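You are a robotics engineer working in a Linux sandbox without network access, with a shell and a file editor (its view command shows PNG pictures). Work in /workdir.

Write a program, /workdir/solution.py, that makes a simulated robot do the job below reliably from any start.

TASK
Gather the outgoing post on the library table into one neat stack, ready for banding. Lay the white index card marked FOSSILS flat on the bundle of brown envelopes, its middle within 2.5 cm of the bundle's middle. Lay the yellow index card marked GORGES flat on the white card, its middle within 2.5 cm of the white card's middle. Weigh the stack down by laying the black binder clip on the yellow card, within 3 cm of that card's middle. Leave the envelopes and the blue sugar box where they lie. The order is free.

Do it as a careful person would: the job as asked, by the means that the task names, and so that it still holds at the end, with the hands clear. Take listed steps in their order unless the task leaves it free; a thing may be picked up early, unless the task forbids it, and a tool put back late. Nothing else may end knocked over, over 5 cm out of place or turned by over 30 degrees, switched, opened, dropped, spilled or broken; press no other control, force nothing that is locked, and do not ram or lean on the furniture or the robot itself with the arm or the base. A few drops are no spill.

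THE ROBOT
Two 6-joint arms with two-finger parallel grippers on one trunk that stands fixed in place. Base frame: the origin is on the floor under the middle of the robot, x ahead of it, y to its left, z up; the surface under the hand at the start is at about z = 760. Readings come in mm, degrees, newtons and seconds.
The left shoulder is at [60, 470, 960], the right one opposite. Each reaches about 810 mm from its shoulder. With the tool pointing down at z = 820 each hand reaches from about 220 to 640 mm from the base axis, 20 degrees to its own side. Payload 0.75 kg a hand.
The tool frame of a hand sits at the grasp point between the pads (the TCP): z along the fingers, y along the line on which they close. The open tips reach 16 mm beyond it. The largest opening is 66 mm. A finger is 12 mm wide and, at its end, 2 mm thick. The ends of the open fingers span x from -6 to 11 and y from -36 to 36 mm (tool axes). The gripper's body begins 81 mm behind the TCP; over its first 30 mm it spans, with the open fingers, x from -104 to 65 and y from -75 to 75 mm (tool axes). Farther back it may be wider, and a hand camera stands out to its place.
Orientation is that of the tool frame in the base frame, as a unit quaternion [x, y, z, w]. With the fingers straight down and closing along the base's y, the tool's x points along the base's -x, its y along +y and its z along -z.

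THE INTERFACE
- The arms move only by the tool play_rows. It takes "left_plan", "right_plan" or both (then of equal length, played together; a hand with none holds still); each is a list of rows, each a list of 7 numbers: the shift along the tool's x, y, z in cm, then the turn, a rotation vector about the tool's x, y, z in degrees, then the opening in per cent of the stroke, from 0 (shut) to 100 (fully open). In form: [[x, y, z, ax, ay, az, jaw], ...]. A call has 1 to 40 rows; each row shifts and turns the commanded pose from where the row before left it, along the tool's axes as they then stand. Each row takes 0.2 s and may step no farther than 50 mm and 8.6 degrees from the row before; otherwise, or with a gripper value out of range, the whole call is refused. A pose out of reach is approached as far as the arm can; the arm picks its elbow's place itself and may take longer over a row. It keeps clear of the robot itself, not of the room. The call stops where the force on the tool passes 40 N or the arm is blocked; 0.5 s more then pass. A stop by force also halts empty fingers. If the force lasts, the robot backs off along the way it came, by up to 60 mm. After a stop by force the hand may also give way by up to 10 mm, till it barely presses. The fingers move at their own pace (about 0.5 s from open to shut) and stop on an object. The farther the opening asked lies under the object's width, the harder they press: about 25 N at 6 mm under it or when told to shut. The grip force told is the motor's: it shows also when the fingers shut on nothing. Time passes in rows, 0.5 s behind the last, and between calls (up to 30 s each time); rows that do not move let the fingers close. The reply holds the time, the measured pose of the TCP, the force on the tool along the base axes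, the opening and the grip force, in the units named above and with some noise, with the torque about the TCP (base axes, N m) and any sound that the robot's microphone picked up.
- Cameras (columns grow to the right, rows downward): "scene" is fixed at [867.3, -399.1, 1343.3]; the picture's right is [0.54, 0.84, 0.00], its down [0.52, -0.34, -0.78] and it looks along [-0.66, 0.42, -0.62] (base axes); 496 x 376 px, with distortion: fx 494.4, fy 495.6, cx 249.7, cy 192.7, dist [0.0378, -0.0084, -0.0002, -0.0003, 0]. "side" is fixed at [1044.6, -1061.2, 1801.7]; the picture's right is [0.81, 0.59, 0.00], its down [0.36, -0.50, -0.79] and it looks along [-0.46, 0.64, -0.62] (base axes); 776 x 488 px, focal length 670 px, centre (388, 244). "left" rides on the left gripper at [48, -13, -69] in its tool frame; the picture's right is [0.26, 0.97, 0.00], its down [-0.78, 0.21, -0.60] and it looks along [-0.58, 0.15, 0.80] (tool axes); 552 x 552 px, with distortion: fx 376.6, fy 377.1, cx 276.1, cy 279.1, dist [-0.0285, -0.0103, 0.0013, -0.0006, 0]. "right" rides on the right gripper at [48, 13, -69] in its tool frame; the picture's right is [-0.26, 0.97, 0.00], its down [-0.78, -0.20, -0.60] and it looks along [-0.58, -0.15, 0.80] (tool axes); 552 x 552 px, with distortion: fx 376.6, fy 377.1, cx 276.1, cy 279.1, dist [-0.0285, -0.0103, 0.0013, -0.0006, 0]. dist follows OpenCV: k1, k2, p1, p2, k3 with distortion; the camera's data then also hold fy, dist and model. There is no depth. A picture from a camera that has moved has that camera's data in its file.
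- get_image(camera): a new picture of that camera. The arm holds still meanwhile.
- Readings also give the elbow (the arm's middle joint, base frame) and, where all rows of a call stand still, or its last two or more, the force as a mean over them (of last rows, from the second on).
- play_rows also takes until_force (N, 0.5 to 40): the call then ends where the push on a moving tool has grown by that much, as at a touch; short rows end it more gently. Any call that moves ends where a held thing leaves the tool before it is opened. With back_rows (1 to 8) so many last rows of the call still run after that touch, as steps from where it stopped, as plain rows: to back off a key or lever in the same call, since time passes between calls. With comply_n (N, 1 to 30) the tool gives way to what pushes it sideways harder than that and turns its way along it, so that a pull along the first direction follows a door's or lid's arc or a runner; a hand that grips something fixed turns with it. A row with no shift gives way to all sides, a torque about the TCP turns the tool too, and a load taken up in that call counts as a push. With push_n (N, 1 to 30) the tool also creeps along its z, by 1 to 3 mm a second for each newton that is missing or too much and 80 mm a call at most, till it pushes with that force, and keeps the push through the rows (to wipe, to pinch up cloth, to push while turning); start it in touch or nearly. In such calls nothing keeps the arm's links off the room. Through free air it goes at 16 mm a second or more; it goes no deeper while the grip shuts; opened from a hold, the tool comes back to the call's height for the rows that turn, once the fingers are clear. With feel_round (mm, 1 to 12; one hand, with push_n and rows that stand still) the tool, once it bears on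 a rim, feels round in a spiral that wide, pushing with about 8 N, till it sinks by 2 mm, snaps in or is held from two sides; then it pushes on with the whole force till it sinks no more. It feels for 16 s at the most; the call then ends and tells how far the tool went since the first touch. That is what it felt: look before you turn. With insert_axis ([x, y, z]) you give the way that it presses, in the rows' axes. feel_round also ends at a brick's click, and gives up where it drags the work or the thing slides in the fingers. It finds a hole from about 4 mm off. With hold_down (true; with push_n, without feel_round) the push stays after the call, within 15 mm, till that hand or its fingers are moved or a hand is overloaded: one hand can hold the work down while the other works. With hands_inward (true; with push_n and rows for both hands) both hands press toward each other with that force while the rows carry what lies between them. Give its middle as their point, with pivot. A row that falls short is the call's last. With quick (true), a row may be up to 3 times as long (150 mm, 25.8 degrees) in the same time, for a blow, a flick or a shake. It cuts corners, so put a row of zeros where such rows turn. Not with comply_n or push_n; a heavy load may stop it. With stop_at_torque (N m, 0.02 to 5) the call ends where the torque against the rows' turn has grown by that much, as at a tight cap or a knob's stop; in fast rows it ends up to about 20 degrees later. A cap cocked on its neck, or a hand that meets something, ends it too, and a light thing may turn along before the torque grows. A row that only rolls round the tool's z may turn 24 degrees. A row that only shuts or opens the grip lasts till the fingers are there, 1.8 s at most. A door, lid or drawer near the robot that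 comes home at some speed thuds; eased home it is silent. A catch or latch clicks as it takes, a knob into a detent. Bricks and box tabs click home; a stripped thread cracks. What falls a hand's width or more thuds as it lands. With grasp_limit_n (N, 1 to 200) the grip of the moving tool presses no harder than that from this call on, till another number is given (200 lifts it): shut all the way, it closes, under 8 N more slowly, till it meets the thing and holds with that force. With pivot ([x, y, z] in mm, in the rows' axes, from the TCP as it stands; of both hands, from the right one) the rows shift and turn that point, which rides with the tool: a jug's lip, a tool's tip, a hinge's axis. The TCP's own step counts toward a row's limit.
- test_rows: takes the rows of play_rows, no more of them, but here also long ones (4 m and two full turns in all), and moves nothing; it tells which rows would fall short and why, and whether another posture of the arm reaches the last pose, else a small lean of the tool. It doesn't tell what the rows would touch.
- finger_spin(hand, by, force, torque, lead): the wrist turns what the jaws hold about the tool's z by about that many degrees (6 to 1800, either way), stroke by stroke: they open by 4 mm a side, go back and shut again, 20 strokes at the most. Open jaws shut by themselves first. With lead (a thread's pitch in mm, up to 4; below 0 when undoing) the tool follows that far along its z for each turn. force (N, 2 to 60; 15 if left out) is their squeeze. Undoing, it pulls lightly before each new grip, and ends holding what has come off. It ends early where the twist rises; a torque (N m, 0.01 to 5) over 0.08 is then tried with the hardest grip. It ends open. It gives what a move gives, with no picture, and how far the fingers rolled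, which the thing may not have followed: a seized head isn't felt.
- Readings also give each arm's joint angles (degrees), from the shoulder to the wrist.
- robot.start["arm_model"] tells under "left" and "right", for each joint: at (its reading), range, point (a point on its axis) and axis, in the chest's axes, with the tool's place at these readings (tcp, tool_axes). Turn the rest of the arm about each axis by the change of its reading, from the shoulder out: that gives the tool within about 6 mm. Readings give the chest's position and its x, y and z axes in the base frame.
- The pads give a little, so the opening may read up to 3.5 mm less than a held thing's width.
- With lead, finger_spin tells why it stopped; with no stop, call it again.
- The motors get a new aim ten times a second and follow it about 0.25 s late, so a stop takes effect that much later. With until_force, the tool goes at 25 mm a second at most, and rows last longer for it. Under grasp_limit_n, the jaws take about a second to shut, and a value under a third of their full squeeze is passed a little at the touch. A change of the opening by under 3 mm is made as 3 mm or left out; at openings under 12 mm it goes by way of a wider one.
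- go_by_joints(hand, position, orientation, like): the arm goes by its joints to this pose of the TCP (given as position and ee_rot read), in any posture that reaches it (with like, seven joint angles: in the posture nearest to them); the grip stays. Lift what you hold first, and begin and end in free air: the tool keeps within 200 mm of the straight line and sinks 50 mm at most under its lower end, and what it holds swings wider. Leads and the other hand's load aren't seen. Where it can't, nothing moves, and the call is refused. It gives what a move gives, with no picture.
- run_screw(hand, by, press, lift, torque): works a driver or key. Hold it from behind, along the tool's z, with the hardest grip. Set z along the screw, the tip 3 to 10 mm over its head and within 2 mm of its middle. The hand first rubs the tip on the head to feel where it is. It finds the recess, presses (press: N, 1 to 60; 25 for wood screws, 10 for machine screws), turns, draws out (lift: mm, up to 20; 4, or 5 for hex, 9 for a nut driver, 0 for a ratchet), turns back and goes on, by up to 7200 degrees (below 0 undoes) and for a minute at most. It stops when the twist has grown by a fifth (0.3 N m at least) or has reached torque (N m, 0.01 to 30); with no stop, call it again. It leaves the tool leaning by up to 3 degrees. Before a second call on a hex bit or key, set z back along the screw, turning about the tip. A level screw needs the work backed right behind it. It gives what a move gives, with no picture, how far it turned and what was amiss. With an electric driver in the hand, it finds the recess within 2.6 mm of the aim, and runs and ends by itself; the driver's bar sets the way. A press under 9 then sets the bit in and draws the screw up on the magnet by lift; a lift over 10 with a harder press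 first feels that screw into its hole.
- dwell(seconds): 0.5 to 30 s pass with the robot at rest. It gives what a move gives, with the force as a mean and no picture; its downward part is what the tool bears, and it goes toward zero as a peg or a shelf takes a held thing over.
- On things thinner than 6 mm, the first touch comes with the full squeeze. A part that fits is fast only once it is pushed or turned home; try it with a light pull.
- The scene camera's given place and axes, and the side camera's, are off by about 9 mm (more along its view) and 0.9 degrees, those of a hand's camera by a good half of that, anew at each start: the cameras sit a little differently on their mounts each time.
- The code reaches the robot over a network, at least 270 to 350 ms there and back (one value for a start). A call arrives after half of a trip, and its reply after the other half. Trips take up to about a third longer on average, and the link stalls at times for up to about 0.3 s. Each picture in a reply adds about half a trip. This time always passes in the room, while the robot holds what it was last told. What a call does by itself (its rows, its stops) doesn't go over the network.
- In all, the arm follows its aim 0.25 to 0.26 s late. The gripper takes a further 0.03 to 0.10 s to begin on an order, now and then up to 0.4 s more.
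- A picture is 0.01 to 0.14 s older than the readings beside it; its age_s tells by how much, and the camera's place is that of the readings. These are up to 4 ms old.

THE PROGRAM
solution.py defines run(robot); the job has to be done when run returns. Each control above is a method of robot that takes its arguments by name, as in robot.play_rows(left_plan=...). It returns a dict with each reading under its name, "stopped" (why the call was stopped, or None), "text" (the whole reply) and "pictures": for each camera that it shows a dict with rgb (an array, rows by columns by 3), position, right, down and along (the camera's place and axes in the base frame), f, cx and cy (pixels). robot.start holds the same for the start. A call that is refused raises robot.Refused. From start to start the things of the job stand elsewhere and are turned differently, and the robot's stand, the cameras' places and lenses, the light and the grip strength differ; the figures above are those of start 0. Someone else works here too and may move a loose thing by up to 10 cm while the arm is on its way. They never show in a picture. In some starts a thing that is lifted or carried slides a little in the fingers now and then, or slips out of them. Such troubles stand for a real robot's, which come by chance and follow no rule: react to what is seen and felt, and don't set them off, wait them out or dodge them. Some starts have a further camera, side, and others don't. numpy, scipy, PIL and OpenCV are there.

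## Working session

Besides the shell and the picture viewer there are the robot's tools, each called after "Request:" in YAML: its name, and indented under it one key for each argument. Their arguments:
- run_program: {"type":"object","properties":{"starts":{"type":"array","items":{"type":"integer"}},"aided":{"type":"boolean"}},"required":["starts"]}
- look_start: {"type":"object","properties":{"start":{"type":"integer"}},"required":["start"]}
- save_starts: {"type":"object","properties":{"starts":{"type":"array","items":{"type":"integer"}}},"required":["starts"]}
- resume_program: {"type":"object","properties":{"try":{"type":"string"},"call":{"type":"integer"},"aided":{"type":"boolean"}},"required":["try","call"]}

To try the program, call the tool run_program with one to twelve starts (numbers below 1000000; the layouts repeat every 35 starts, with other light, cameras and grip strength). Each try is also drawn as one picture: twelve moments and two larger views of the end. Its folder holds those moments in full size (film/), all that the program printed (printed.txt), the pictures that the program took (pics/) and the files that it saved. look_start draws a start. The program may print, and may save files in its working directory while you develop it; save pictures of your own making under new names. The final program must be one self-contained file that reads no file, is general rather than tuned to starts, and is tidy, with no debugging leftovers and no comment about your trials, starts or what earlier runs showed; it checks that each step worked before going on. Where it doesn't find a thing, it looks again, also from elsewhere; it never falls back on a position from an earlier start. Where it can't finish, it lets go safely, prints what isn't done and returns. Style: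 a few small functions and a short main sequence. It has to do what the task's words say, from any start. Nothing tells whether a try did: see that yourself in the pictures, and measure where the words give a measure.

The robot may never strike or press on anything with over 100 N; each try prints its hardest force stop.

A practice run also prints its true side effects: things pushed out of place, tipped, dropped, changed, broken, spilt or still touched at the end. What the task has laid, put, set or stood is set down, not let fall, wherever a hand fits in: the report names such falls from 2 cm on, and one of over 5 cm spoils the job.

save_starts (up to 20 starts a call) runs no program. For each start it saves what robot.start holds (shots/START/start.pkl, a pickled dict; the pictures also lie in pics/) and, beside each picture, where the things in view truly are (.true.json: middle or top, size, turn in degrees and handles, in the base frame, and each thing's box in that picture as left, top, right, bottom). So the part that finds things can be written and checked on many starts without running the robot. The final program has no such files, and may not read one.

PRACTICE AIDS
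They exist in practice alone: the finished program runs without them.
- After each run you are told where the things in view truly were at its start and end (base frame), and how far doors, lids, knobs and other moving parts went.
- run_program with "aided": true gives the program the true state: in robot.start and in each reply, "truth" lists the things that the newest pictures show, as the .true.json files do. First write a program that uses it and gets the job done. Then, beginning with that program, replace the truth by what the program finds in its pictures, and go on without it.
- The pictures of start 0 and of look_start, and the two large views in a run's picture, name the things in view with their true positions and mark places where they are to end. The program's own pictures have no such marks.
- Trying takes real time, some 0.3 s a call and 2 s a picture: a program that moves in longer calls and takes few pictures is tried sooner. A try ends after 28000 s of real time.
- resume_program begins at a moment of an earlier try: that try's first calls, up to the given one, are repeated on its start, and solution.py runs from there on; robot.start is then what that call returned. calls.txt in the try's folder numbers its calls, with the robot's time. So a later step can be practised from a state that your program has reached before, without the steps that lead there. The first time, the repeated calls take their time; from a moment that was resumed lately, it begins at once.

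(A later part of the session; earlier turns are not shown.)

```bash
cd /workdir/dev; cat p1.py
```

```text
"""Stacks two index cards and a binder clip on a bundle of envelopes.

Lengths are in mm, angles in degrees, poses are 4 x 4 matrices. A thing's frame
lies in the middle of its top face, with x along its length.
"""
from contextlib import suppress
from itertools import product

import cv2
import numpy as np
from numpy.linalg import inv, norm, solve
from scipy import ndimage
from scipy.spatial.transform import Rotation

TABLE = 760
HANDS = ('right', 'left')
CARDS = ('white', 'yellow')
SIZE = {'white': (127, 76, 0), 'yellow': (127, 76, 0), 'bundle': (222, 112, 0),
        'box': (112, 170, 51), 'clip': (32, 19, 17)}
HEIGHT = {'white': 1.5, 'yellow': 1.5, 'bundle': 14, 'box': 54, 'clip': 17}
LABEL = {'white': 'the white card', 'yellow': 'the yellow card', 'bundle': 'the bundle', 'clip': 'the clip'}
EDGE_NOISE = {'box': 16, 'clip': 5}
FINGERTIP = np.array([[12.9, 42.5, -4.3], [9.15, 33, 15.7], [-1.25, 33, 15.7], [-7.7, 34.6, -4.3]])


# ---------------------------------------------------------------- geometry

def pose(x=0, y=0, z=0, rx=0, ry=0, rz=0):
    """The pose with this position and rotation vector."""
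    T = np.eye(4)
    T[:3, :3] = cv2.Rodrigues(np.radians([rx, ry, rz]))[0]
    T[:3, 3] = x, y, z
    return T


def parts(T):
    """The position and rotation vector of a pose."""
    return np.r_[T[:3, 3], Rotation.from_matrix(T[:3, :3]).as_rotvec(degrees=True)]


def apply(T, points):
    return np.asarray(points, float) @ T[:3, :3].T + T[:3, 3]


def corners(name):
    length, width, height = SIZE[name]
    return np.array(list(product((-length / 2, length / 2), (-width / 2, width / 2), (-height, 0.0))))


def jacobian(function, x):
    value = function(x)
    return np.array([(function(x + 0.01 * axis) - value) / 0.01 for axis in np.eye(len(x))]).T


def side(hand):
    return 1 if hand == 'right' else -1


TOOL_AHEAD = pose(ry=90)


def forward(q, hand):
    """The tool's pose at the six joint angles q. The left arm mirrors the right one."""
    mirror = np.diag([1, side(hand), 1, 1])
    return (mirror @ pose(60, -470, 960, rz=q[0]) @ pose(ry=q[1] - 78.69) @ pose(305.9, ry=q[2] - 11.31)
            @ pose(300, rx=q[3]) @ pose(ry=q[4]) @ pose(200, rx=q[5]) @ TOOL_AHEAD @ mirror)


def inverse(T, hand, bend):
    """Joint angles for a tool pose, the wrist bent to the side 'bend'; NaN where out of reach."""
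    mirror = np.diag([1, side(hand), 1, 1])
    T = mirror @ T @ mirror
    wrist = T[:3, 3] - 200 * T[:3, 2] - [60, -470, 960]
    reach, upper, lower = norm(wrist), 305.9, 300
    if not 10 < reach < upper + lower:
        return np.full(6, np.nan)
    turn = np.degrees(np.arctan2(wrist[1], wrist[0]))
    rise = np.degrees(np.arcsin(wrist[2] / reach))
    up = rise + np.degrees(np.arccos((upper ** 2 + reach ** 2 - lower ** 2) / (2 * upper * reach)))
    down = rise - np.degrees(np.arccos((lower ** 2 + reach ** 2 - upper ** 2) / (2 * lower * reach)))
    W = inv(pose(rz=turn) @ pose(ry=-down)) @ T @ inv(TOOL_AHEAD)
    wrist_angles = np.degrees([np.arctan2(bend * W[1, 0], -bend * W[2, 0]), bend * np.arccos(np.clip(W[0, 0], -1, 1)),
                               np.arctan2(bend * W[0, 1], bend * W[0, 2])])
    return np.r_[turn, 78.69 - up, 11.31 + up - down, wrist_angles]


# ---------------------------------------------------------------- pictures

class View:
    """A picture, with a map for each thing: 1 its colour, 0 something that may cover it, -1 elsewhere."""

    def __init__(self, picture):
        self.rgb, self.seen = picture['rgb'].astype(np.float32), {}
        self.focal = np.array([picture['f'], picture.get('fy', picture['f'])])
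        self.centre = np.array([picture['cx'], picture['cy']])
        self.dist = picture.get('dist', np.zeros(5))
        r, g, b = cv2.GaussianBlur(self.rgb, (0, 0), 0.7).transpose(2, 0, 1)
        wood = np.median(np.r_[r[(r > 1.8 * b) & (r > 1.4 * g) & (r > 50)], 120])
        bright = np.maximum(r, np.maximum(g, b)) + 1
        colourful = 1 - np.minimum(r, np.minimum(g, b)) / bright
        hue = (g - b) / np.maximum(r - b, 8)
        white = (colourful < 0.2) & (bright > 140)
        yellow = (hue > 0.74) & (colourful > 0.18) & (g > 110) & (r > 0.85 * g)
        brown = (hue > 0.5) & (hue < 0.74) & (colourful > 0.3) & (colourful < 0.65) & (bright > 70)
        pale = r - b < 0.3 * wood
        blue = ndimage.binary_opening((b > r) & (b > g) & ~white)
        blue = ndimage.binary_dilation(blue, iterations=10, mask=pale & ~white)
        dark = pale & (bright < 0.8 * wood) & (b < np.maximum(1.25 * r, r + 12)) & ~white
        blobs = ndimage.label(ndimage.binary_opening(dark, iterations=2, border_value=1))[0]
        arm = np.isin(blobs, np.r_[blobs[[0, -1]].ravel(), blobs[:, [0, -1]].ravel()]) & (blobs > 0)
        cover = ndimage.binary_dilation(arm, iterations=2)
        masks = {'white': (white, cover | yellow), 'yellow': (yellow, cover), 'fingers': (dark, False),
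                 'bundle': (brown, cover | white | yellow), 'clip': (dark & ~cover, cover | pale),
                 'box': (blue, pale | white | yellow)}
        self.maps = {name: np.where(own, 1, np.where(hidden, 0, -1)).astype(np.float32)
                     for name, (own, hidden) in masks.items()}

    def project(self, points):
        """Pixels of points that are given in the camera's frame."""
        x, y = np.moveaxis(points[..., :2] / np.maximum(points[..., 2:], 1), -1, 0)
        k1, k2, p1, p2, _ = self.dist
        r = np.minimum(x * x + y * y, 2)
        gain = 1 + k1 * r + k2 * r * r
        bent = [x * gain + 2 * p1 * x * y + p2 * (r + 2 * x * x), y * gain + 2 * p2 * x * y + p1 * (r + 2 * y * y)]
        return np.clip(np.stack(bent, -1) * self.focal + self.centre, -1e4, 1e4)

    def sample(self, image, pixels):
        return cv2.remap(image, pixels.astype(np.float32), None, cv2.INTER_LINEAR)

    def search(self, name, guess, radius):
        """Slides and turns a thing's silhouette in the plane of the guess; gives the best score and pose."""
        cell = np.sqrt(SIZE[name][0] * SIZE[name][1]) / 24 + 0.5
        half = int(0.75 * max(SIZE[name]) / cell) + 8
        steps = cell * np.arange(-int(radius / cell) - half, int(radius / cell) + half + 1)
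        x, y = np.meshgrid(steps, steps)
        evidence = self.sample(self.maps[name], self.project(apply(guess, np.dstack([x, y, 0 * x]))))
        distance = np.hypot(x, y) / radius
        penalty = np.where(distance > 1, 9, 0.05 * distance)
        eye = inv(guess)[:3, 3]
        best = -np.inf, guess
        for yaw in range(-90, 90, 5):
            points = apply(pose(rz=yaw), corners(name))
            shadow = (points[:, :2] - points[:, 2:] * eye[:2] / max(eye[2], 0.3 * norm(eye))) / cell + half
            inside = np.zeros((2 * half + 1,) * 2, np.float32)
            cv2.fillConvexPoly(inside, cv2.convexHull(np.int32(16 * shadow)), 1, shift=4)
            ring = cv2.dilate(inside, np.ones((7, 7))) - inside
            score = cv2.filter2D(evidence, -1, inside / inside.sum() - ring / ring.sum()) - penalty - abs(yaw) / 4000
            at = np.unravel_index(score.argmax(), score.shape)
            if score[at] > best[0]:
                best = score[at], guess @ pose(x[at], y[at], rz=yaw)
        return best

    def outline(self, name, T):
        """Points along the silhouette of a thing at pose T, and its direction at each."""
        points, directions = [], []
        for body in (FINGERTIP, FINGERTIP * [1, -1, 1]) if name == 'fingers' else (corners(name),):
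            hull = body[cv2.convexHull(np.float32(self.project(apply(T, body))), returnPoints=False).ravel()]
            for a, b in zip(hull, np.roll(hull, -1, 0)):
                points.append(np.linspace(a, b, 24)[2:-2])
                directions.append(np.tile((b - a) / norm(b - a), (20, 1)))
        return np.vstack(points), np.vstack(directions)

    def edges(self, name, T, reach):
        """Outline points that have an edge within reach (pixels), with that edge's place and normal."""
        points, directions = self.outline(name, T)
        pixels = self.project(apply(T, points))
        normals = (self.project(apply(T, points + directions)) - pixels)[:, ::-1] * [1, -1]
        normals /= norm(normals, axis=1, keepdims=True) + 1e-9
        offsets = np.arange(-reach - 6, reach + 6.1, 0.5)
        rays = pixels[:, None] + offsets[:, None] * normals[:, None]
        drop = ndimage.correlate1d(self.sample(self.maps[name], rays), np.r_[[0.1] * 10, 0, [-0.1] * 10])
        at = (drop - 0.004 * abs(offsets))[:, 12:-12].argmax(1) + 12
        each = np.arange(len(at))
        colours = self.sample(self.rgb, rays)[each[:, None], at[:, None] + np.arange(-7, 8)]
        outside = colours[:, -3:].mean(1, keepdims=True)
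        contrast = colours[:, :3].mean(1, keepdims=True) - outside
        share = np.clip(((colours - outside) * contrast).sum(2) / ((contrast ** 2).sum(2) + 1e-6), 0, 1)
        pixels += (offsets[at] + (share.sum(1) - 7.5) / 2)[:, None] * normals
        found = drop[each, at] > 1.25
        return points[found], pixels[found], normals[found], len(points)

    def align(self, name, T, spread):
        """Fits a pose to the edges. Gives it, the matched share of the outline, and the weighted edge errors."""
        x = np.zeros(6)
        for reach in (40, 24, 12, 6, 3)[2 if name in ('clip', 'box') else 0:]:
            points, pixels, normals, count = self.edges(name, T @ pose(*x), reach)

            def errors(x):
                return ((self.project(apply(T @ pose(*x), points)) - pixels) * normals).sum(1)

            for _ in range(5):
                scale = max(reach / 6, 1)
                weights = 1 / np.hypot(errors(x), scale) / EDGE_NOISE.get(name, 2)
                J, e = jacobian(errors, x) * weights[:, None], errors(x) * weights
                x = x - solve(J.T @ J + inv(spread), J.T @ e + solve(spread, x))
        good = abs(errors(x)) < 2
        return T @ pose(*x), good.sum() / count, lambda T2: (errors(parts(inv(T) @ T2)) * weights)[good]


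# ---------------------------------------------------------------- world model

JOINT_ERROR = 1.5, 0.8, 0.9, 4, 2, 1
POSTURE_ERROR = 1.5, 1.5, 1.5, 0.4, 0.4, 0.4
LYING = 40, 40, 0.5, 0.2, 0.2, 20
HELD = 8, 8, 1, 1.5, 1.5, 6


class World:
    """A Kalman filter over the poses of the things, the cameras and the arms' reading errors."""

    def __init__(self, robot):
        self.robot, self.reading = robot, robot.start
        self.frames, self.slots, self.x, self.P = {}, {}, np.zeros(0), np.zeros((0, 0))
        pictures = robot.start['pictures']
        self.fixed = [camera for camera in pictures if camera not in HANDS]
        self.cameras, self.lost = self.fixed + list(HANDS), {}
        self.views = {camera: View(picture) for camera, picture in pictures.items()}
        for hand in HANDS:
            self.put(hand + ' joints', None, JOINT_ERROR)
            self.put(hand + ' tool', None, (2, 2, 2, 1, 1, 1))
            self.put(hand + ' posture', None, POSTURE_ERROR)
        for camera, picture in pictures.items():
            T = pose(*picture['position'])
            T[:3, :3] = Rotation.from_matrix(np.c_[picture['right'], picture['down'], picture['along']]).as_matrix()
            if camera in HANDS:
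                self.put(camera, inv(self.read(camera)) @ T, (4, 4, 6, 0.4, 0.4, 0.4), camera)
            else:
                self.put(camera, T, (8, 8, 15, 0.9, 0.9, 0.9))
        self.look(HANDS, ['fingers'])

    def put(self, name, T, sigma, hand=None):
        """Starts an estimate afresh: at pose T in the base frame, or in the frame of the hand that bears it."""
        if name not in self.slots:
            self.slots[name] = slice(len(self.x), len(self.x) + 6)
            self.x, self.P = np.pad(self.x, (0, 6)), np.pad(self.P, (0, 6))
        self.frames[name] = T, hand
        self.fade(name, 0, sigma)

    def fade(self, name, keep, sigma):
        slot = self.slots[name]
        self.x[slot] *= keep
        self.P[slot] *= keep
        self.P[:, slot] *= keep
        self.P[slot, slot] += (1 - keep ** 2) * np.diag(np.square(sigma))

    def joints(self, hand):
        return np.delete(self.reading[hand + '_joint angles'], 2)

    def read(self, hand):
        turn = Rotation.from_quat(self.reading[hand + '_ee_rot']).as_rotvec(degrees=True)
        return pose(*self.reading[hand + '_position'], *turn)

    def tool_error(self, hand, x):
        return pose(*(x[self.slots[hand + ' tool']] + x[self.slots[hand + ' posture']]))

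    def tool(self, hand, x=None):
        """Where the tool truly is."""
        x, q = self.x if x is None else x, self.joints(hand)
        shift = forward(q + x[self.slots[hand + ' joints']], hand) @ inv(forward(q, hand))
        return shift @ self.read(hand) @ self.tool_error(hand, x)

    def joints_for(self, T, hand, bend):
        """The joint readings at which the tool truly is at T."""
        return inverse(T @ inv(self.tool_error(hand, self.x)), hand, bend) - self.x[self.slots[hand + ' joints']]

    def where(self, name, x=None):
        x = self.x if x is None else x
        T, hand = self.frames[name]
        T = T @ pose(*x[self.slots[name]])
        return self.tool(hand, x) @ T if hand else T

    def covers(self, base, point):
        return base in self.frames and all(abs(apply(inv(self.where(base)), point)[:2]) < np.array(SIZE[base][:2]) / 2)

    def floor(self, point):
        """The height of what lies under a point: the box, the bundle or the table."""
        return TABLE + max([0] + [HEIGHT[base] for base in ('box', 'bundle') if self.covers(base, point)])

    def rests(self, name, T):
        """Whether a thing at pose T would be borne by what is under it."""
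        return name in ('box', 'bundle') or abs(T[2, 3] - HEIGHT[name] - self.floor(T[:3, 3])) < 7

    def lies(self, name, base):
        """Whether a thing rests on top of another."""
        return (name in self.frames and not self.frames[name][1] and self.covers(base, self.where(name)[:3, 3])
                and -3 < self.where(name)[2, 3] - self.where(base)[2, 3] < 25)

    def relative(self, camera, name, x):
        thing = self.tool(camera, x) if name == 'fingers' else self.where(name, x)
        return inv(self.where(camera, x)) @ thing

    def fused(self, camera, name, errors):
        """The state and covariance after a measurement, and how surprising that was."""
        x = self.x
        for _ in range(2):
            H = jacobian(lambda x: errors(self.relative(camera, name, x)), x)
            miss = errors(self.relative(camera, name, x)) + H @ (self.x - x)
            S = H @ self.P @ H.T + np.eye(len(miss))
            gain = solve(S, H @ self.P).T
            x = self.x - gain @ miss
        return x, self.P - gain @ S @ gain.T, miss @ solve(S, miss)

    def doubt(self, name, shift=np.eye(4)):
        """Allows that a thing has slid since it was last seen."""
        T, hand = self.frames[name]
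        T = T @ pose(*self.x[self.slots[name]])
        for rider in [rider for rider in (*CARDS, 'clip') if name in ('box', 'bundle') and self.lies(rider, name)]:
            self.put(rider, T @ shift @ inv(T) @ self.where(rider), LYING)
        self.put(name, T @ shift, HELD if hand else LYING, hand)

    def lose(self, name):
        self.lost[name] = self.where(name)[:3, 3]
        del self.frames[name]

    def view(self, camera):
        if camera not in self.views:
            self.views[camera] = View(self.robot.get_image(camera=camera)['pictures'][camera])
        return self.views[camera]

    def observe(self, camera, name):
        """Looks for a thing near where it was. Gives the share of its outline that was seen."""
        view, guess = self.view(camera), self.relative(camera, name, self.x)
        H = jacobian(lambda x: parts(inv(guess) @ self.relative(camera, name, x)), self.x)
        spread = H @ self.P @ H.T + np.diag([100, 100, 1, 0.1, 0.1, 25])
        eye = inv(guess)[:3, 3]
        score, start = view.search(name, guess, 130) if name != 'fingers' else (1, guess)
        if name != 'fingers' and eye[2] < 0.2 * norm(eye) or name != 'box' and score < 0.7:
            return 0
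        seen, share, errors = view.align(name, guess if name == 'box' and score < 1.1 else start, spread)
        if share < (0.15 if name == 'box' else 0.25):
            return 0
        x, P, surprise = self.fused(camera, name, errors)
        if surprise - errors(seen) @ errors(seen) > 40 and name != 'fingers':
            if share < 0.6 or score < 1.1 or not (self.frames[name][1] or self.rests(name, self.where(camera) @ seen)):
                return 0
            dx, dy, _, _, _, yaw = parts(inv(guess) @ seen)
            self.doubt(name, pose(dx, dy, rz=yaw))
            x, P, _ = self.fused(camera, name, errors)
        self.x, self.P = x, P
        return share

    def look(self, cameras, names=('bundle', 'yellow', 'white', 'box', 'clip')):
        """Updates these things from the cameras' pictures. Gives those that were seen."""
        for camera, name in product(cameras, names):
            if (name in self.frames or name == 'fingers') and name not in self.view(camera).seen:
                self.view(camera).seen[name] = self.observe(camera, name)
        return {name for camera, name in product(cameras, names) if self.view(camera).seen.get(name)}

    def gone(self, camera, name):
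        """Whether a camera shows something else where a thing should be."""
        view, points = self.view(camera), apply(self.relative(camera, name, self.x), corners(name) / 2)
        return view.sample(view.maps[name], view.project(points[None])).mean() < -0.2

    def whereabouts(self, name):
        """A point, and a radius round it, within which to search for a thing."""
        if name in self.frames or name in self.lost:
            return self.where(name)[:3, 3] if name in self.frames else self.lost[name], 250
        if name == 'clip':
            return apply(facing(self.where('box')), [-130, -50, -54]), 270
        if 'yellow' in self.frames:
            return self.where('yellow')[:3, 3], 200 if name == 'white' else 450
        along, eye = self.where('scene')[:3, 2:].T
        return eye + along * (TABLE - eye[2]) / along[2], 700

    def locate(self, name, centre, radius):
        """Searches all the pictures for a thing that lies flat within a radius; tells whether it was found."""
        known, found = 'box' in self.frames, []
        floors = [0] if name == 'bundle' else [0, HEIGHT['bundle'], HEIGHT['box']] if known else [HEIGHT['box']]
        for camera, floor in product(self.cameras, floors):
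            guess = inv(self.where(camera)) @ pose(*centre[:2], TABLE + floor + HEIGHT[name])
            score, T = self.view(camera).search(name, guess, radius)
            if score > 1.1 and (not known or self.rests(name, self.where(camera) @ T)):
                found.append((score, camera, self.where(camera) @ T))
        if found:
            _, camera, T = max(found, key=lambda candidate: candidate[0])
            self.put(name, T, LYING)
            for view in self.views.values():
                view.seen.pop(name, None)
            if self.look([camera] + self.cameras, [name]):
                return True
            self.lose(name)
        return False

    def guess_box(self):
        """Fits the box, which the cards mostly hide, starting from under them."""
        T = facing(self.where('yellow'))
        T[:3, 3] = (self.where('white') + self.where('yellow'))[:3, 3] / 2
        self.put('box', T @ pose(13, 0, -1.5), (30, 10, 0.5, 0.2, 0.2, 3))
        self.x, self.P, _ = self.fused('yellow', 'box', lambda T: (abs(T[0, 3:]) - 13) / 2.5)
        self.look(self.cameras, ['box'])

    def update(self, reading):
        """Takes new readings. What was learnt about one posture holds less for another."""
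        before = {hand: self.joints(hand) for hand in HANDS}
        self.reading, self.views = reading, {}
        for hand in HANDS:
            self.fade(hand + ' posture', np.exp(-norm(self.joints(hand) - before[hand]) / 60), POSTURE_ERROR)
```

```bash
cd /workdir/dev; cat p2.py
```

```text
# ---------------------------------------------------------------- room and reach

JOINT_RANGE = np.array([[-173, -102, 5, -173, -103, -173], [173, 68, 176, 173, 124, 173]])
JOINT_SPARE = np.array([3, 3, 12, 6, 5, 6])
PAD = pose(4, 0, 15.7)
STROKE = 0.66


def lattice(low, high):
    return np.array(list(product(*(np.linspace(a, b, int((b - a) / 18) + 2) for a, b in zip(low, high)))))


GRIPPER_BODY = np.vstack([lattice((-25, -75, -111), (25, 75, -81)), lattice((-104, -23, -128), (-55, 23, -81)),
                          lattice((40, -30, -111), (65, 30, -65)), lattice((-30, -30, -230), (30, 30, -111))])
FINGER = np.vstack([np.linspace((tip_x, tip_y, 16), (root_x, root_y, -70), 12)
                    for (tip_x, root_x), (tip_y, root_y) in product([(-2, -25), (4, 0), (10, 25)], [(0, 0), (3, 30)])])


def facing(T):
    """The same rectangle, with its x pointing away from the robot."""
    return T if T[:2, 0] @ (T[:2, 3] - [60, np.clip(T[1, 3], -470, 470)]) > 0 else T @ pose(rz=180)


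def obstacles(world, but=None):
    """Blocks to keep off, as (pose of the top's middle, length, width). The table's far side counts as cluttered."""
    blocks = [(pose(z=TABLE - 7), 1e4, 1e4), (pose(z=834), 360, 1150)]
    if 'box' not in world.frames or 'bundle' not in world.frames:
        return blocks + [(pose(z=TABLE + 100), 1e4, 1e4)]
    box = facing(world.where('box'))
    beyond = max(0, (inv(box) @ world.where('bundle'))[0, 3])
    blocks += [(box @ pose(beyond + 1090, 0, 50), 2000, 1e4), (box @ pose(beyond + 1330, 0, 400), 2000, 1e4)]
    things = ['box', 'bundle'] + [name for name in CARDS if name != but and world.lies(name, 'box')]
    return blocks + [(world.where(name), *SIZE[name][:2]) for name in things]


def clearance(blocks, T, jaw, load=()):
    """How far the gripper at pose T, and the points of its load, stay from the blocks."""
    finger = FINGER + [0, jaw * STROKE / 2, 0]
    points = apply(T, np.vstack([GRIPPER_BODY, finger, finger * [1, -1, 1], *load]))
    margin = 10 * (np.arange(len(points)) < len(GRIPPER_BODY))
    least = np.inf
    for top, length, width in blocks:
        local = apply(inv(top), points)
        outside = np.c_[abs(local[:, :2]) - [length / 2, width / 2], local[:, 2]]
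        least = min(least, (norm(np.maximum(outside, 0), axis=1) + np.minimum(outside.max(1), 0) - margin).min())
    return least


def pointing(heading, pitch=0, roll=0):
    """The tool turned to a heading, pitched down from level and rolled."""
    return pose(rz=heading) @ pose(ry=pitch) @ TOOL_AHEAD @ pose(rz=roll)


def up(z, T):
    return pose(z=z) @ T


def apart(A, B):
    return norm(parts(inv(A) @ B))


def between(A, B, mm, degrees):
    step = parts(inv(A) @ B)
    count = int(np.ceil(max(norm(step[:3]) / mm, norm(step[3:]) / degrees, 1)))
    return [A @ pose(*step * k / count) for k in range(1, count + 1)]


# ---------------------------------------------------------------- arms

class Stuck(Exception):
    """A step could not be done."""


class Arm:
    """Moves a tool to true poses. A step is a (pose, jaw) pair."""

    def __init__(self, world, hand):
        self.world, self.hand, self.aim, self.jaw = world, hand, world.read(hand), 100

    def now(self):
        return self.world.tool(self.hand)

    def gap(self):
        return self.world.reading[self.hand + '_finger_gap']

    def bend(self):
        return np.sign(self.world.joints(self.hand)[4])

    def other(self):
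        return next(arm for arm in self.world.arms if arm is not self)

    def can(self, steps, bend, blocks, margin=2, load=()):
        """Whether the arm can go straight through the steps. An empty hand keeps some range in reserve."""
        path = steps[:1] + [(T, jaw) for (A, _), (B, jaw) in zip(steps, steps[1:]) for T in between(A, B, 40, 12)]
        spare, last = JOINT_SPARE * (self.jaw > 0), None
        for T, _ in path[::-1]:
            q = self.world.joints_for(T, self.hand, bend)
            if not (all(JOINT_RANGE[0] + spare < q) and all(q < JOINT_RANGE[1] - spare) and abs(q[4]) > 10 + spare[4]
                    and (last is None or all(abs(q - last) < 45))):
                return False
            last = q
        return all(clearance(blocks, T, jaw, load) > margin for T, jaw in path)

    def strain(self, T):
        """A cost for a wound-up wrist, and for an elbow so straight that friction reads as a large force."""
        q = self.world.joints_for(T, self.hand, 1)
        return np.nan_to_num(np.maximum([55 - q[2], abs(q[5]) - 150], 0).sum(), nan=99)

    def lag(self, lag, q, motion):
        """Friction and weight leave each joint behind its aim by an amount that depends on the way it last went."""
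        rising = np.minimum(lag, [-0.1, 0.4, -0.1, -0.1, -0.2, -0.1])
        falling = np.maximum(lag, [0.1, max(1.5 + 0.026 * q[1], 0.6), 0.6, 0.1, 0.3, 0.1])
        return np.where(motion > 0.12, rising, np.where(motion < -0.12, falling, lag))

    def note(self, aim, reply):
        self.world.update(reply)
        self.aim = self.world.read(self.hand) if reply['stopped'] else aim
        if reply['stopped']:
            raise Stuck(reply['stopped'])

    def play(self, rows):
        for first in range(0, len(rows), 40):
            self.note(self.aim, self.world.robot.play_rows(**{self.hand + '_plan': rows[first:first + 40]}))

    def grip(self, jaw):
        self.jaw = jaw
        self.play([[0] * 6 + [jaw]] * 2)

    def move(self, steps, mm=30):
        """Goes straight through the steps, at most mm a row."""
        at, bend, rows = self.now(), self.bend(), []
        turned = inverse(self.world.read(self.hand), self.hand, bend)
        lag = np.nan_to_num(turned - inverse(self.aim, self.hand, bend))
        for goal, jaw in steps:
            path = between(at, goal, mm, 6)
            for at, self.jaw in zip(path, np.linspace(self.jaw, jaw, len(path) + 1)[1:]):
                q = self.world.joints_for(at, self.hand, bend)
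                if np.isnan(q).any():
                    continue
                lag, turned = self.lag(lag, q, q - turned), np.where(abs(q - turned) > 0.12, q, turned)
                for aim in between(self.aim, forward(q - lag, self.hand), 48, 8.4):
                    rows.append([*(parts(inv(self.aim) @ aim) / [10, 10, 10, 1, 1, 1]).tolist(), float(self.jaw)])
                    self.aim = aim
        self.play(rows)

    def reach(self, goal, jaw, mm=10):
        """Goes to a pose in free air and takes out what the joints lag."""
        for _ in range(3):
            self.move([(goal, jaw)], mm)
            if apart(goal, self.now()) < 2.3:
                return
        if apart(goal, self.now()) > 10:
            raise Stuck(f'the {self.hand} hand does not get to its place')

    def travel(self, goal, bend=1):
        """Rises as far as needed, swings the empty hand by the joints to above the goal, and comes down to it."""
        world, blocks, start, routes = self.world, obstacles(self.world), self.now(), []
        for rise, over in sorted(product(range(0, 241, 40), repeat=2), key=sum):
            ends = [world.joints_for(T, self.hand, b) for T, b in ((up(rise, start), self.bend()), (up(over, goal), bend))]
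            if all(all(JOINT_RANGE[0] - 3 < q) and all(q < JOINT_RANGE[1] + 3) for q in ends):
                swing = np.linspace(*ends, 14) + world.x[world.slots[self.hand + ' joints']]
                routes.append((min(clearance(blocks, forward(q, self.hand), self.jaw) for q in swing), rise, over, ends[1]))
                if routes[-1][0] > 28:
                    break
        room, rise, over, q = max(routes, key=lambda route: route[0], default=(0, 0, 0, None))
        if room < 5:
            raise Stuck(f'the {self.hand} arm has no free way')
        if rise:
            self.move([(up(rise, start), self.jaw)])
        aim = forward(q - self.lag(np.zeros(6), q, q - world.joints(self.hand)), self.hand)
        self.note(aim, world.robot.go_by_joints(
            hand=self.hand, position=aim[:3, 3].tolist(), like=np.insert(q, 2, 0).tolist(),
            orientation=Rotation.from_matrix(aim[:3, :3]).as_quat().tolist()))
        if over:
            self.move([(goal, self.jaw)])

    def watch(self, target, spot=None):
        """Turns the hand's camera on the target from a spot; without one, from out of the other arm's way."""
        spot = np.array([300, -400 * side(self.hand), 1080]) if spot is None else spot
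        x, y, z = target - spot
        goal = pose(*spot) @ pointing(np.degrees(np.arctan2(y, x)), np.degrees(np.arctan2(-z, np.hypot(x, y))) + 18)
        if apart(goal, self.now()) > 60:
            self.travel(goal)

    def approach(self, name, steps, bend=1):
        """Comes up to a thing through the first three of steps(), aiming anew by the hand's camera before each."""
        self.other().watch(self.world.where('bundle')[:3, 3])
        self.travel(steps()[0][0], bend)
        planned = self.world.where(name)
        for step in (1, 2):
            if name == 'clip':
                self.world.doubt(name)
            self.world.look([self.hand])
            if self.world.gone(self.hand, name) or apart(planned, self.world.where(name)) > 22:
                raise Stuck(f'{LABEL[name]} is not where it was')
            self.reach(*steps()[step])

    def let_go(self):
        """Lowers what the hand still holds onto whatever is below, opens the hand and draws it back."""
        world = self.world
        for name in [name for name in SIZE if name in world.frames and world.frames[name][1] == self.hand]:
            if self.gap() > 0.8:
                drop = min(point[2] - world.floor(point) for point in apply(world.where(name), corners(name)))
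                self.move([(up(-max(drop, 0), self.now()), 0)], 8)
            self.grip(100)
            world.lose(name)
        if self.now()[2, 3] < TABLE + 130:
            self.move([(up(15, self.now() @ pose(z=-30)), self.jaw), (up(60, self.now() @ pose(z=-45)), 100)], 15)
```

```bash
cd /workdir/dev; cat p3.py
```

```text
# ---------------------------------------------------------------- cards

# Ways to lay a card, as (turn on its base, tilt as it comes down, tilt as it is let go), with the effort of each.
LAYS = {(turn, tilt, rise): abs((turn + 90) % 180 - 90) + tilt / 5 + 4 * rise
        for turn, tilt, rise in product(range(-180, 180, 10), (30, 45), (6.5, 10))}


def overhang(world, name, aside=0):
    """How far a card's near end juts out over the box."""
    near = apply(inv(facing(world.where('box'))) @ facing(world.where(name)), [-63.5, aside, 0])
    return -near[0] - SIZE['box'][0] / 2


def card_grip(arm, name, skew, aside):
    """The shut tool in a card's frame, holding the near end by its faces, as deep as the overhang allows."""
    flip = side(arm.hand)
    depth = np.clip(overhang(arm.world, name, flip * aside) - skew / 10, 11, 18)
    return pose(depth - 63.5, flip * aside, -0.75) @ pointing(flip * skew, 0, flip * 90) @ inv(PAD)


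def under_card(card, grip, rise, tilt, jaw, bank=0):
    """The step at which the lower fingertip props a card up by 'rise' degrees about its far edge."""
    flip = np.sign(grip[2, 1])
    turn = pose(ry=tilt) @ pose(rx=-flip * bank) @ grip
    turn[:3, 3] = (pose(63.5, ry=rise) @ pose(-63.5) @ grip @ PAD)[:3, 3]
    return card @ turn @ inv(PAD) @ pose(y=flip * jaw * STROKE / 2), jaw


def scoop_steps(arm, name, skew, aside, tilt):
    """Look, get ready, go under the overhang, raise it, shut, lift."""
    card, grip = facing(arm.world.where(name)), card_grip(arm, name, skew, aside)
    bank = max(0, 30 * abs(grip[1, 2]) - 12)
    under = under_card(card, grip, -10, tilt, 100, bank)[0]
    ready = card @ pose(-27, -18 * grip[1, 2], 10) @ inv(card) @ under
    raised = under_card(card, grip, 1, (tilt + 22) / 2, 100, bank / 2)[0]
    shut = under_card(card @ pose(2), grip, 22, 22, 0)[0]
    return [(T, 100) for T in (up(50, ready @ pose(z=-25)), ready, under, raised, shut)] + [(shut, 0), (up(28, shut), 0)]


def lay_steps(base, grip, turn, tilt, rise):
    """Hover, put the far edge down, lower the near end on the opening jaws, draw the finger out, leave."""
    card = base @ pose(z=2, rz=turn)
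    steps = [under_card(card @ pose(-tilt / 3), grip, tilt, tilt, 0),
             under_card(card @ pose(-tilt / 4), grip, 0.6 * tilt, tilt, 55),
             under_card(card @ pose(-tilt / 6), grip, rise, max(tilt, 40), 100)]
    out = up(2, pose(*-26 * card[:3, 0]) @ steps[-1][0])
    return [(up(65, steps[0][0]), 0), *steps, (out, 100), (up(30, out @ pose(z=-30)), 100)]


def can_lay(arm, start, bend, grip, steps, blocks, margin):
    """Whether the arm can carry a card from the start to the steps that lay it, and go through them."""
    load = apply(inv(grip), lattice(*corners('white')[[0, -1]]))
    blocks = blocks + [(up(7, arm.world.where('bundle')), *SIZE['bundle'][:2])]
    return arm.can(steps, bend, blocks, margin) and arm.can([(start, 0), steps[0]], bend, blocks, margin, [load])


def plan_card(world, name, base):
    """The arm and the way with which a card can be scooped and then laid most squarely on its base."""
    blocks, scoops = obstacles(world, name), []
    for arm, skew, aside, bend in product(world.arms, range(20, 66, 5), (0, 14), (-1, 1)):
        for tilt in (24, 34, 44):
            steps = scoop_steps(arm, name, skew, aside, tilt)
            if arm.can(steps, bend, blocks, -4):
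                effort = 15 * (arm.hand == 'left') + (skew - 33) ** 2 / 20 + aside / 5 + tilt / 3
                scoops.append((effort, arm, bend, (skew, aside, tilt), steps[-1][0], card_grip(arm, name, skew, aside)))
                break
    ways = sorted(product(scoops, LAYS), key=lambda way: way[0][0] + LAYS[way[1]])
    for margin, ((_, arm, bend, scoop, start, grip), lay) in product((2, -3), ways):
        if can_lay(arm, start, bend, grip, lay_steps(world.where(base), grip, *lay), blocks, margin):
            return arm, bend, scoop, lay
    raise Stuck(f'no arm can take {LABEL[name]} and lay it')


def plan_lay(arm, grip, target, planned):
    """The way to lay the card that the arm now holds: the planned one if it still fits."""
    blocks = obstacles(arm.world)
    for margin, lay in product((-3, -10), [planned, *sorted(LAYS, key=LAYS.get)]):
        if can_lay(arm, arm.now(), arm.bend(), grip, lay_steps(target, grip, *lay), blocks, margin):
            return lay
    raise Stuck('the card cannot be laid')


def take_card(arm, name, bend, scoop):
    arm.approach(name, lambda: scoop_steps(arm, name, *scoop), bend)
    steps, grip = scoop_steps(arm, name, *scoop), card_grip(arm, name, *scoop[:2])
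    arm.move(steps[3:6], 14)
    arm.world.put(name, inv(grip), HELD, arm.hand)
    arm.move(steps[6:], 10)
    if arm.gap() < 0.8:
        raise Stuck(f'the fingers missed {LABEL[name]}')


def lay_card(arm, name, base, lay):
    """Carries the held card over its base and comes down in stages, correcting by sight."""
    world, heights = arm.world, []
    for _ in range(8):
        grip, target = inv(world.where(name)) @ arm.now(), world.where(base)
        if not heights:
            heights, lay = [65, 12, 0], plan_lay(arm, grip, target, lay)
        steps = lay_steps(target, grip, *lay)
        arm.reach(up(heights[0], steps[1][0]), 0, 8 + heights[0] / 4)
        if heights.pop(0) == 0:
            break
        world.doubt(name)
        world.look(world.fixed + [arm.other().hand], dict.fromkeys(['bundle', base, name]))
        if apart(target, world.where(base)) > 20:
            heights = []
    arm.grip(15)
    world.put(name, target @ pose(z=2, rz=lay[0]), LYING)
    arm.move(steps[2:4], 11)
    arm.move(steps[4:5], 40)
    arm.move([steps[5], (up(40, steps[5][0]), 100)], 15)


def slide_card(world, name, goal):
    """Presses on the middle of a card with both fingertips and slides it to the goal."""
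    blocks, goal = obstacles(world, name), min(goal, goal @ pose(rz=180), key=lambda T: apart(T, world.where(name)))

    def steps(heading, pitch):
        press = pose(z=-6) @ pointing(heading, pitch) @ inv(PAD)
        start, end = world.where(name) @ press, goal @ press
        return [(T, 60) for T in (up(80, start), up(45, start), up(15, start), start, end, up(80, end))]

    ways = [(arm.strain(steps(heading, pitch)[0][0]) - pitch / 2, arm, heading, pitch)
            for arm, heading, pitch in product(world.arms, range(-180, 180, 45), (90, 75, 60))
            if arm.can(steps(heading, pitch), 1, blocks, -8)]
    if not ways:
        raise Stuck(f'no arm can slide {LABEL[name]}')
    _, arm, *way = min(ways, key=lambda way: way[0])
    arm.approach(name, lambda: steps(*way))
    arm.move(steps(*way)[3:], 6)
    world.put(name, goal, LYING)


def move_card(world, name, base):
    """Takes a card one step nearer to its place."""
    if base == 'bundle' and world.lies(name, base):
        return slide_card(world, name, up(2, world.where(base)))
    if not world.lies(name, 'box'):
        raise Stuck(f'{LABEL[name]} lies flat where the fingers cannot get under it')
    box = facing(world.where('box'))
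    _, aside, height, _, _, askew = parts(inv(box) @ facing(world.where(name)))
    if overhang(world, name) < 11 or abs(askew) > 20:
        return slide_card(world, name, box @ pose(-16, np.clip(aside, -55, 55), height))
    arm, bend, scoop, lay = plan_card(world, name, base)
    take_card(arm, name, bend, scoop)
    lay_card(arm, name, base, lay)


# ---------------------------------------------------------------- clip

def clip_grip(flip, lean, rock=0):
    """The tool in the clip's frame: across the body's ends, leaning about the closing line and rocked across it."""
    return pose(z=-12 + abs(rock) / 6, rz=flip) @ pose(ry=rock) @ pose(rx=lean) @ pointing(90, 90) @ inv(PAD)


def pinch_steps(T, jaw):
    return [(T @ pose(z=-75), jaw), (T @ pose(z=-30), jaw), (T, jaw)]


def set_steps(world, spot, grip, turn):
    """Hover, come down to just over the spot, set down, and leave."""
    down = pose(*spot[:2], world.floor(spot) + HEIGHT['clip'] + 1, rz=turn) @ grip
    return [(up(68, down), 0), (up(14, down), 0), (down, 0), (down @ pose(z=-40), 70), (down @ pose(z=-80), 100)]


def plan_set(arm, start, grip, spot, blocks, most_strain=np.inf):
    """The easiest turn with which the clip can be carried from the start and set on the spot."""
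    x, y = (start @ inv(grip))[:2, 0]
    yaw = np.degrees(np.arctan2(y, x))
    strain = {turn: arm.strain(set_steps(arm.world, spot, grip, turn)[0][0]) for turn in yaw + np.arange(-165, 180, 15)}
    for turn in sorted(strain, key=lambda turn: strain[turn] + abs(turn - yaw) / 10):
        if strain[turn] < most_strain and arm.can([(start, 0)] + set_steps(arm.world, spot, grip, turn), 1, blocks, -1):
            return turn
    return None


def plan_clip(world, base):
    """The arm and the plainest grip that bring the clip to its base, or else to a free spot between the arms."""
    blocks, clip, pinches = obstacles(world), world.where('clip'), []
    for arm, flip, lean, rock in product(world.arms, (0, 180), range(-45, 46, 15), (0, -8, 8, -14, 14)):
        T = clip @ clip_grip(flip, lean, rock)
        for margin, jaw in product((7, 2), (100, 75, 64)):
            if arm.can(pinch_steps(T, jaw), 1, blocks, margin):
                effort = 2 * arm.strain(up(75, T)) + 20 * (arm.hand == 'left') + abs(lean) + 4 * abs(rock)
                pinches.append((effort - jaw - 12 * margin, arm, (flip, lean, rock), jaw))
                break
    pinches.sort(key=lambda pinch: pinch[0])
    relays = [np.array([x, y, 0]) for x, y in product((290, 340), (0, 50, -50)) if norm(clip[:2, 3] - (315, 0)) > 75
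              and all(world.floor([x + dx, y + dy, 0]) == TABLE for dx, dy in product((-45, 0, 45), repeat=2))]
    for most_strain, relay, (_, arm, way, jaw) in product((14, 40), [None] + relays, pinches):
        spot = world.where(base)[:3, 3] if relay is None else relay
        if plan_set(arm, up(75, clip @ clip_grip(*way)), clip_grip(*way[:2]), spot, blocks, most_strain) is not None:
            return arm, clip_grip(*way), clip_grip(*way[:2]), jaw, relay
    raise Stuck('no arm can take the clip and set it down')


def move_clip(world, name, base):
    arm, grip, held, jaw, relay = plan_clip(world, base)

    def spot():
        return world.where(base)[:3, 3] if relay is None else relay

    arm.approach(name, lambda: pinch_steps(world.where(name) @ grip, jaw))
    arm.grip(0)
    world.put(name, inv(held), HELD, arm.hand)
    arm.move([(up(75, arm.now()), 0)], 15)
    if not 26 < arm.gap() < 36:
        raise Stuck('the fingers missed the clip')
    turn = plan_set(arm, arm.now(), held, spot(), obstacles(world))
    if turn is None:
        raise Stuck('the clip cannot be set down')
    arm.move(set_steps(world, spot(), held, turn)[:1], 25)
    world.look(['scene', arm.hand], ['bundle', base])
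    steps = set_steps(world, spot(), held, turn)
    arm.reach(*steps[1])
    arm.move(steps[2:3], 5)
    arm.grip(70)
    world.put(name, up(2, steps[2][0] @ inv(held)), LYING)
    arm.move(steps[3:], 15)


# ---------------------------------------------------------------- the job

STACK = ('white', 'bundle', 18, move_card), ('yellow', 'white', 24, move_card), ('clip', 'yellow', 12, move_clip)


def find(world, name):
    """Looks for a thing where it was, then round about, then again with each hand's camera held over the place."""
    centre, radius = world.whereabouts(name)
    for scout in (None, *world.arms):
        with suppress(Stuck, world.robot.Refused):
            if scout:
                scout.other().watch(centre)
                scout.watch(centre, np.array([centre[0] - 40, centre[1] - 140 * side(scout.hand), TABLE + 270]))
            if name in world.look(world.cameras) or world.locate(name, centre, radius):
                return
    raise Stuck(f'{LABEL[name]} is nowhere to be seen')


def survey(world, name):
    """Finds the thing to be moved, and whichever of the cards, the bundle and the box is not known."""
    for other in ('yellow', 'white', 'bundle'):
        if other not in world.frames:
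            find(world, other)
    if 'box' not in world.frames:
        world.guess_box()
    find(world, name)


def in_place(world, name, base, within):
    return world.lies(name, base) and norm((world.where(name) - world.where(base))[:2, 3]) <= within


def place(world, name, base, within, move):
    """Moves a thing until it is seen to lie on its base. After a mishap the hands let go and begin afresh."""
    for attempts_left in range(7, -1, -1):
        try:
            survey(world, name)
            if in_place(world, name, base, within):
                return True
            if attempts_left:
                move(world, name, base)
        except (Stuck, world.robot.Refused) as trouble:
            print('Trouble:', trouble)
            for arm in world.arms:
                with suppress(Stuck, world.robot.Refused):
                    arm.let_go()
    return False


def run(robot):
    world = World(robot)
    world.arms = [Arm(world, hand) for hand in HANDS]
    for layer in STACK:
        if not place(world, *layer):
            break
    undone = [LABEL[name] for name, base, within, _ in STACK if not in_place(world, name, base, within + 1)]
    print('Not in place: ' + ', '.join(undone) if undone else 'The stack is complete.')
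```

```bash
cd /workdir/dev; sleep 90; cat /tmp/t33.txt; awk 'length > 120 {print FILENAME": "FNR": "length}' p1.py p2.py p3.py; python3 -m pyflakes main.py 2>&1 | head
```

```text
0 r0r0 r0r0 r0r0 r0r0 r0r0 r0r0 r0r0 r0r0 1s
1 r0r0 r0r0 r0r0 r0r0 r0r0 r0r0 r0r0 r0r0 1s
2 r30r0 r30r0 r30r0 r20r10 l0sr0s l0sl0 l-10l0 l0r0s 2s
3 r20r0 r10^r0 r20r0 r10^r0 r10^r0 r10sr0 r10sr0s r10s^r0s 1s
4 r-20r0s r-20r0 r-20r0 r-20r0s r-10sr0 r-20r0 r-20r0 r-20r0 3s
5 r0^r0 r0^r0 r0^r0 r0^r0 r0^r0 r0^r0 r0^r0 r0r0 2s
6 r0r0 r0r0 r0r0 r0r0 r0r0 r0r0 r0r0 r0r0 1s
7 l0^r-10s l0^r0s l0^r0s l0^k50r-10 l0^r0s r-40r0 r-30r0 l0k50r-10s 3s
8 l-20l0 l-20l0 l-20l0 l-20l0 l-10l0 l0^l-10 l-10^l0 l0^l0 3s
9 r0r0 r0r0 r0r0 r0r0 r0r0 r0r0 r0r0 r0r0 1s
10 r0r0 r0r0 r0r0 r0r0 r0r0 r0r0 r0r0 r0r0 1s
11 r0r0 r0^r0 r0^r0 r0^r0 r0r0 r0r0 r0r0 r0^r0 1s
12 l0l0 l-10l0 l-10l0 l0l0 l0l0 l-10l0 l-10l0 l0l0 1s
13 r20r0 r0s^r10 r20r0 r30r0 r20r0 r20r0 r20r0 r20r0 2s
14 r0r0 r0r0 r0r0 r0r0 r0r0 r0r0 r0r0 r0r0 1s
15 r0r0 r0r0 r0r0 r0r0 r0r0 r0r0 r0r0 r0r0 2s
16 r0r0 r0r0 r0r0 r0r0 r0r0 r0r0 r0r0 r0r0 1s
17 r10sr0s r10^r0 r10r0 r10sr0 r0s^r10 r0s^r10 r10^r0s r10^r0s 1s
18 r10r0 r20r0 r10r0 r10r0 r10^r0 r20r0 r20r0 r20r0 1s
19 r-20sr0s r-20sr-10 r-20sr0s l10^r40 l10l0 r-40sr0s r-30r0s r-20sr0s 5s
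20 r0r0 r0^r0 r0r0 r0r0 r0r0 r0r0 r0r0 r0^r0 1s
21 r0r0 r0r0 r0r0 r0r0 r0^r0 r0r0 r0r0 r0r0 1s
22 r-20r0 r-10r0 r20s^r0 r-20r0 r30r0 r-20r0 r-20r0 r-20r0 1s
23 r50r0 r-40r0s r50r0 r-50r-10 r60r0 r-50r0 l-10^l0 r-40r-10 5s
24 r0r0 r10r0 r0r0 r0r0 r0r0 r0r0 r0r0 r0r0 1s
25 r0r0 r0r0 r0^r0 r0r-10 r0^r0 r0^r-10 r0r0 r0r0 1s
26 r0r0 r0r0 r0r0 r0r0 r0r0 r0r0 r0r0 r0r0 1s
27 r0r0 r0r0 r0r0 r0r0 r0r0 r0r0 r0r0 r0r0 1s
28 r-20r0 r-30r0 r-20r0 r-20r0 r-20r0 r-20r-10 r-30r0 r-20r0 3s
29 r0r0 r0r0 r0r0 r0r0 r0r0 r0r0 r0r0 r0r0 1s
30 r0r0 r0r0 r0r0 r0r0 r0r0 r0r0 r0r0 r0r0 1s
31 r10r0 r10r0 r20r0 r10r0 r10r0 r20r0 r10r0 r10r0 1s
32 l0l0 l10l0 l0l0 l0l0 l0l0 l0l0 l0l0 l0l0 2s
33 r0r0 r0r0 r0r0 r0r0 r0r0 r0r0 r0r0 r0r0 1s
34 r0r0 r0r0 r0r0 r0r0 r0r0 r0r0 r0r0 r0r0 1s
p2.py: 161: 123
p2.py: 164: 124
p3.py: 39: 121
python3.13: No module named pyflakes
```

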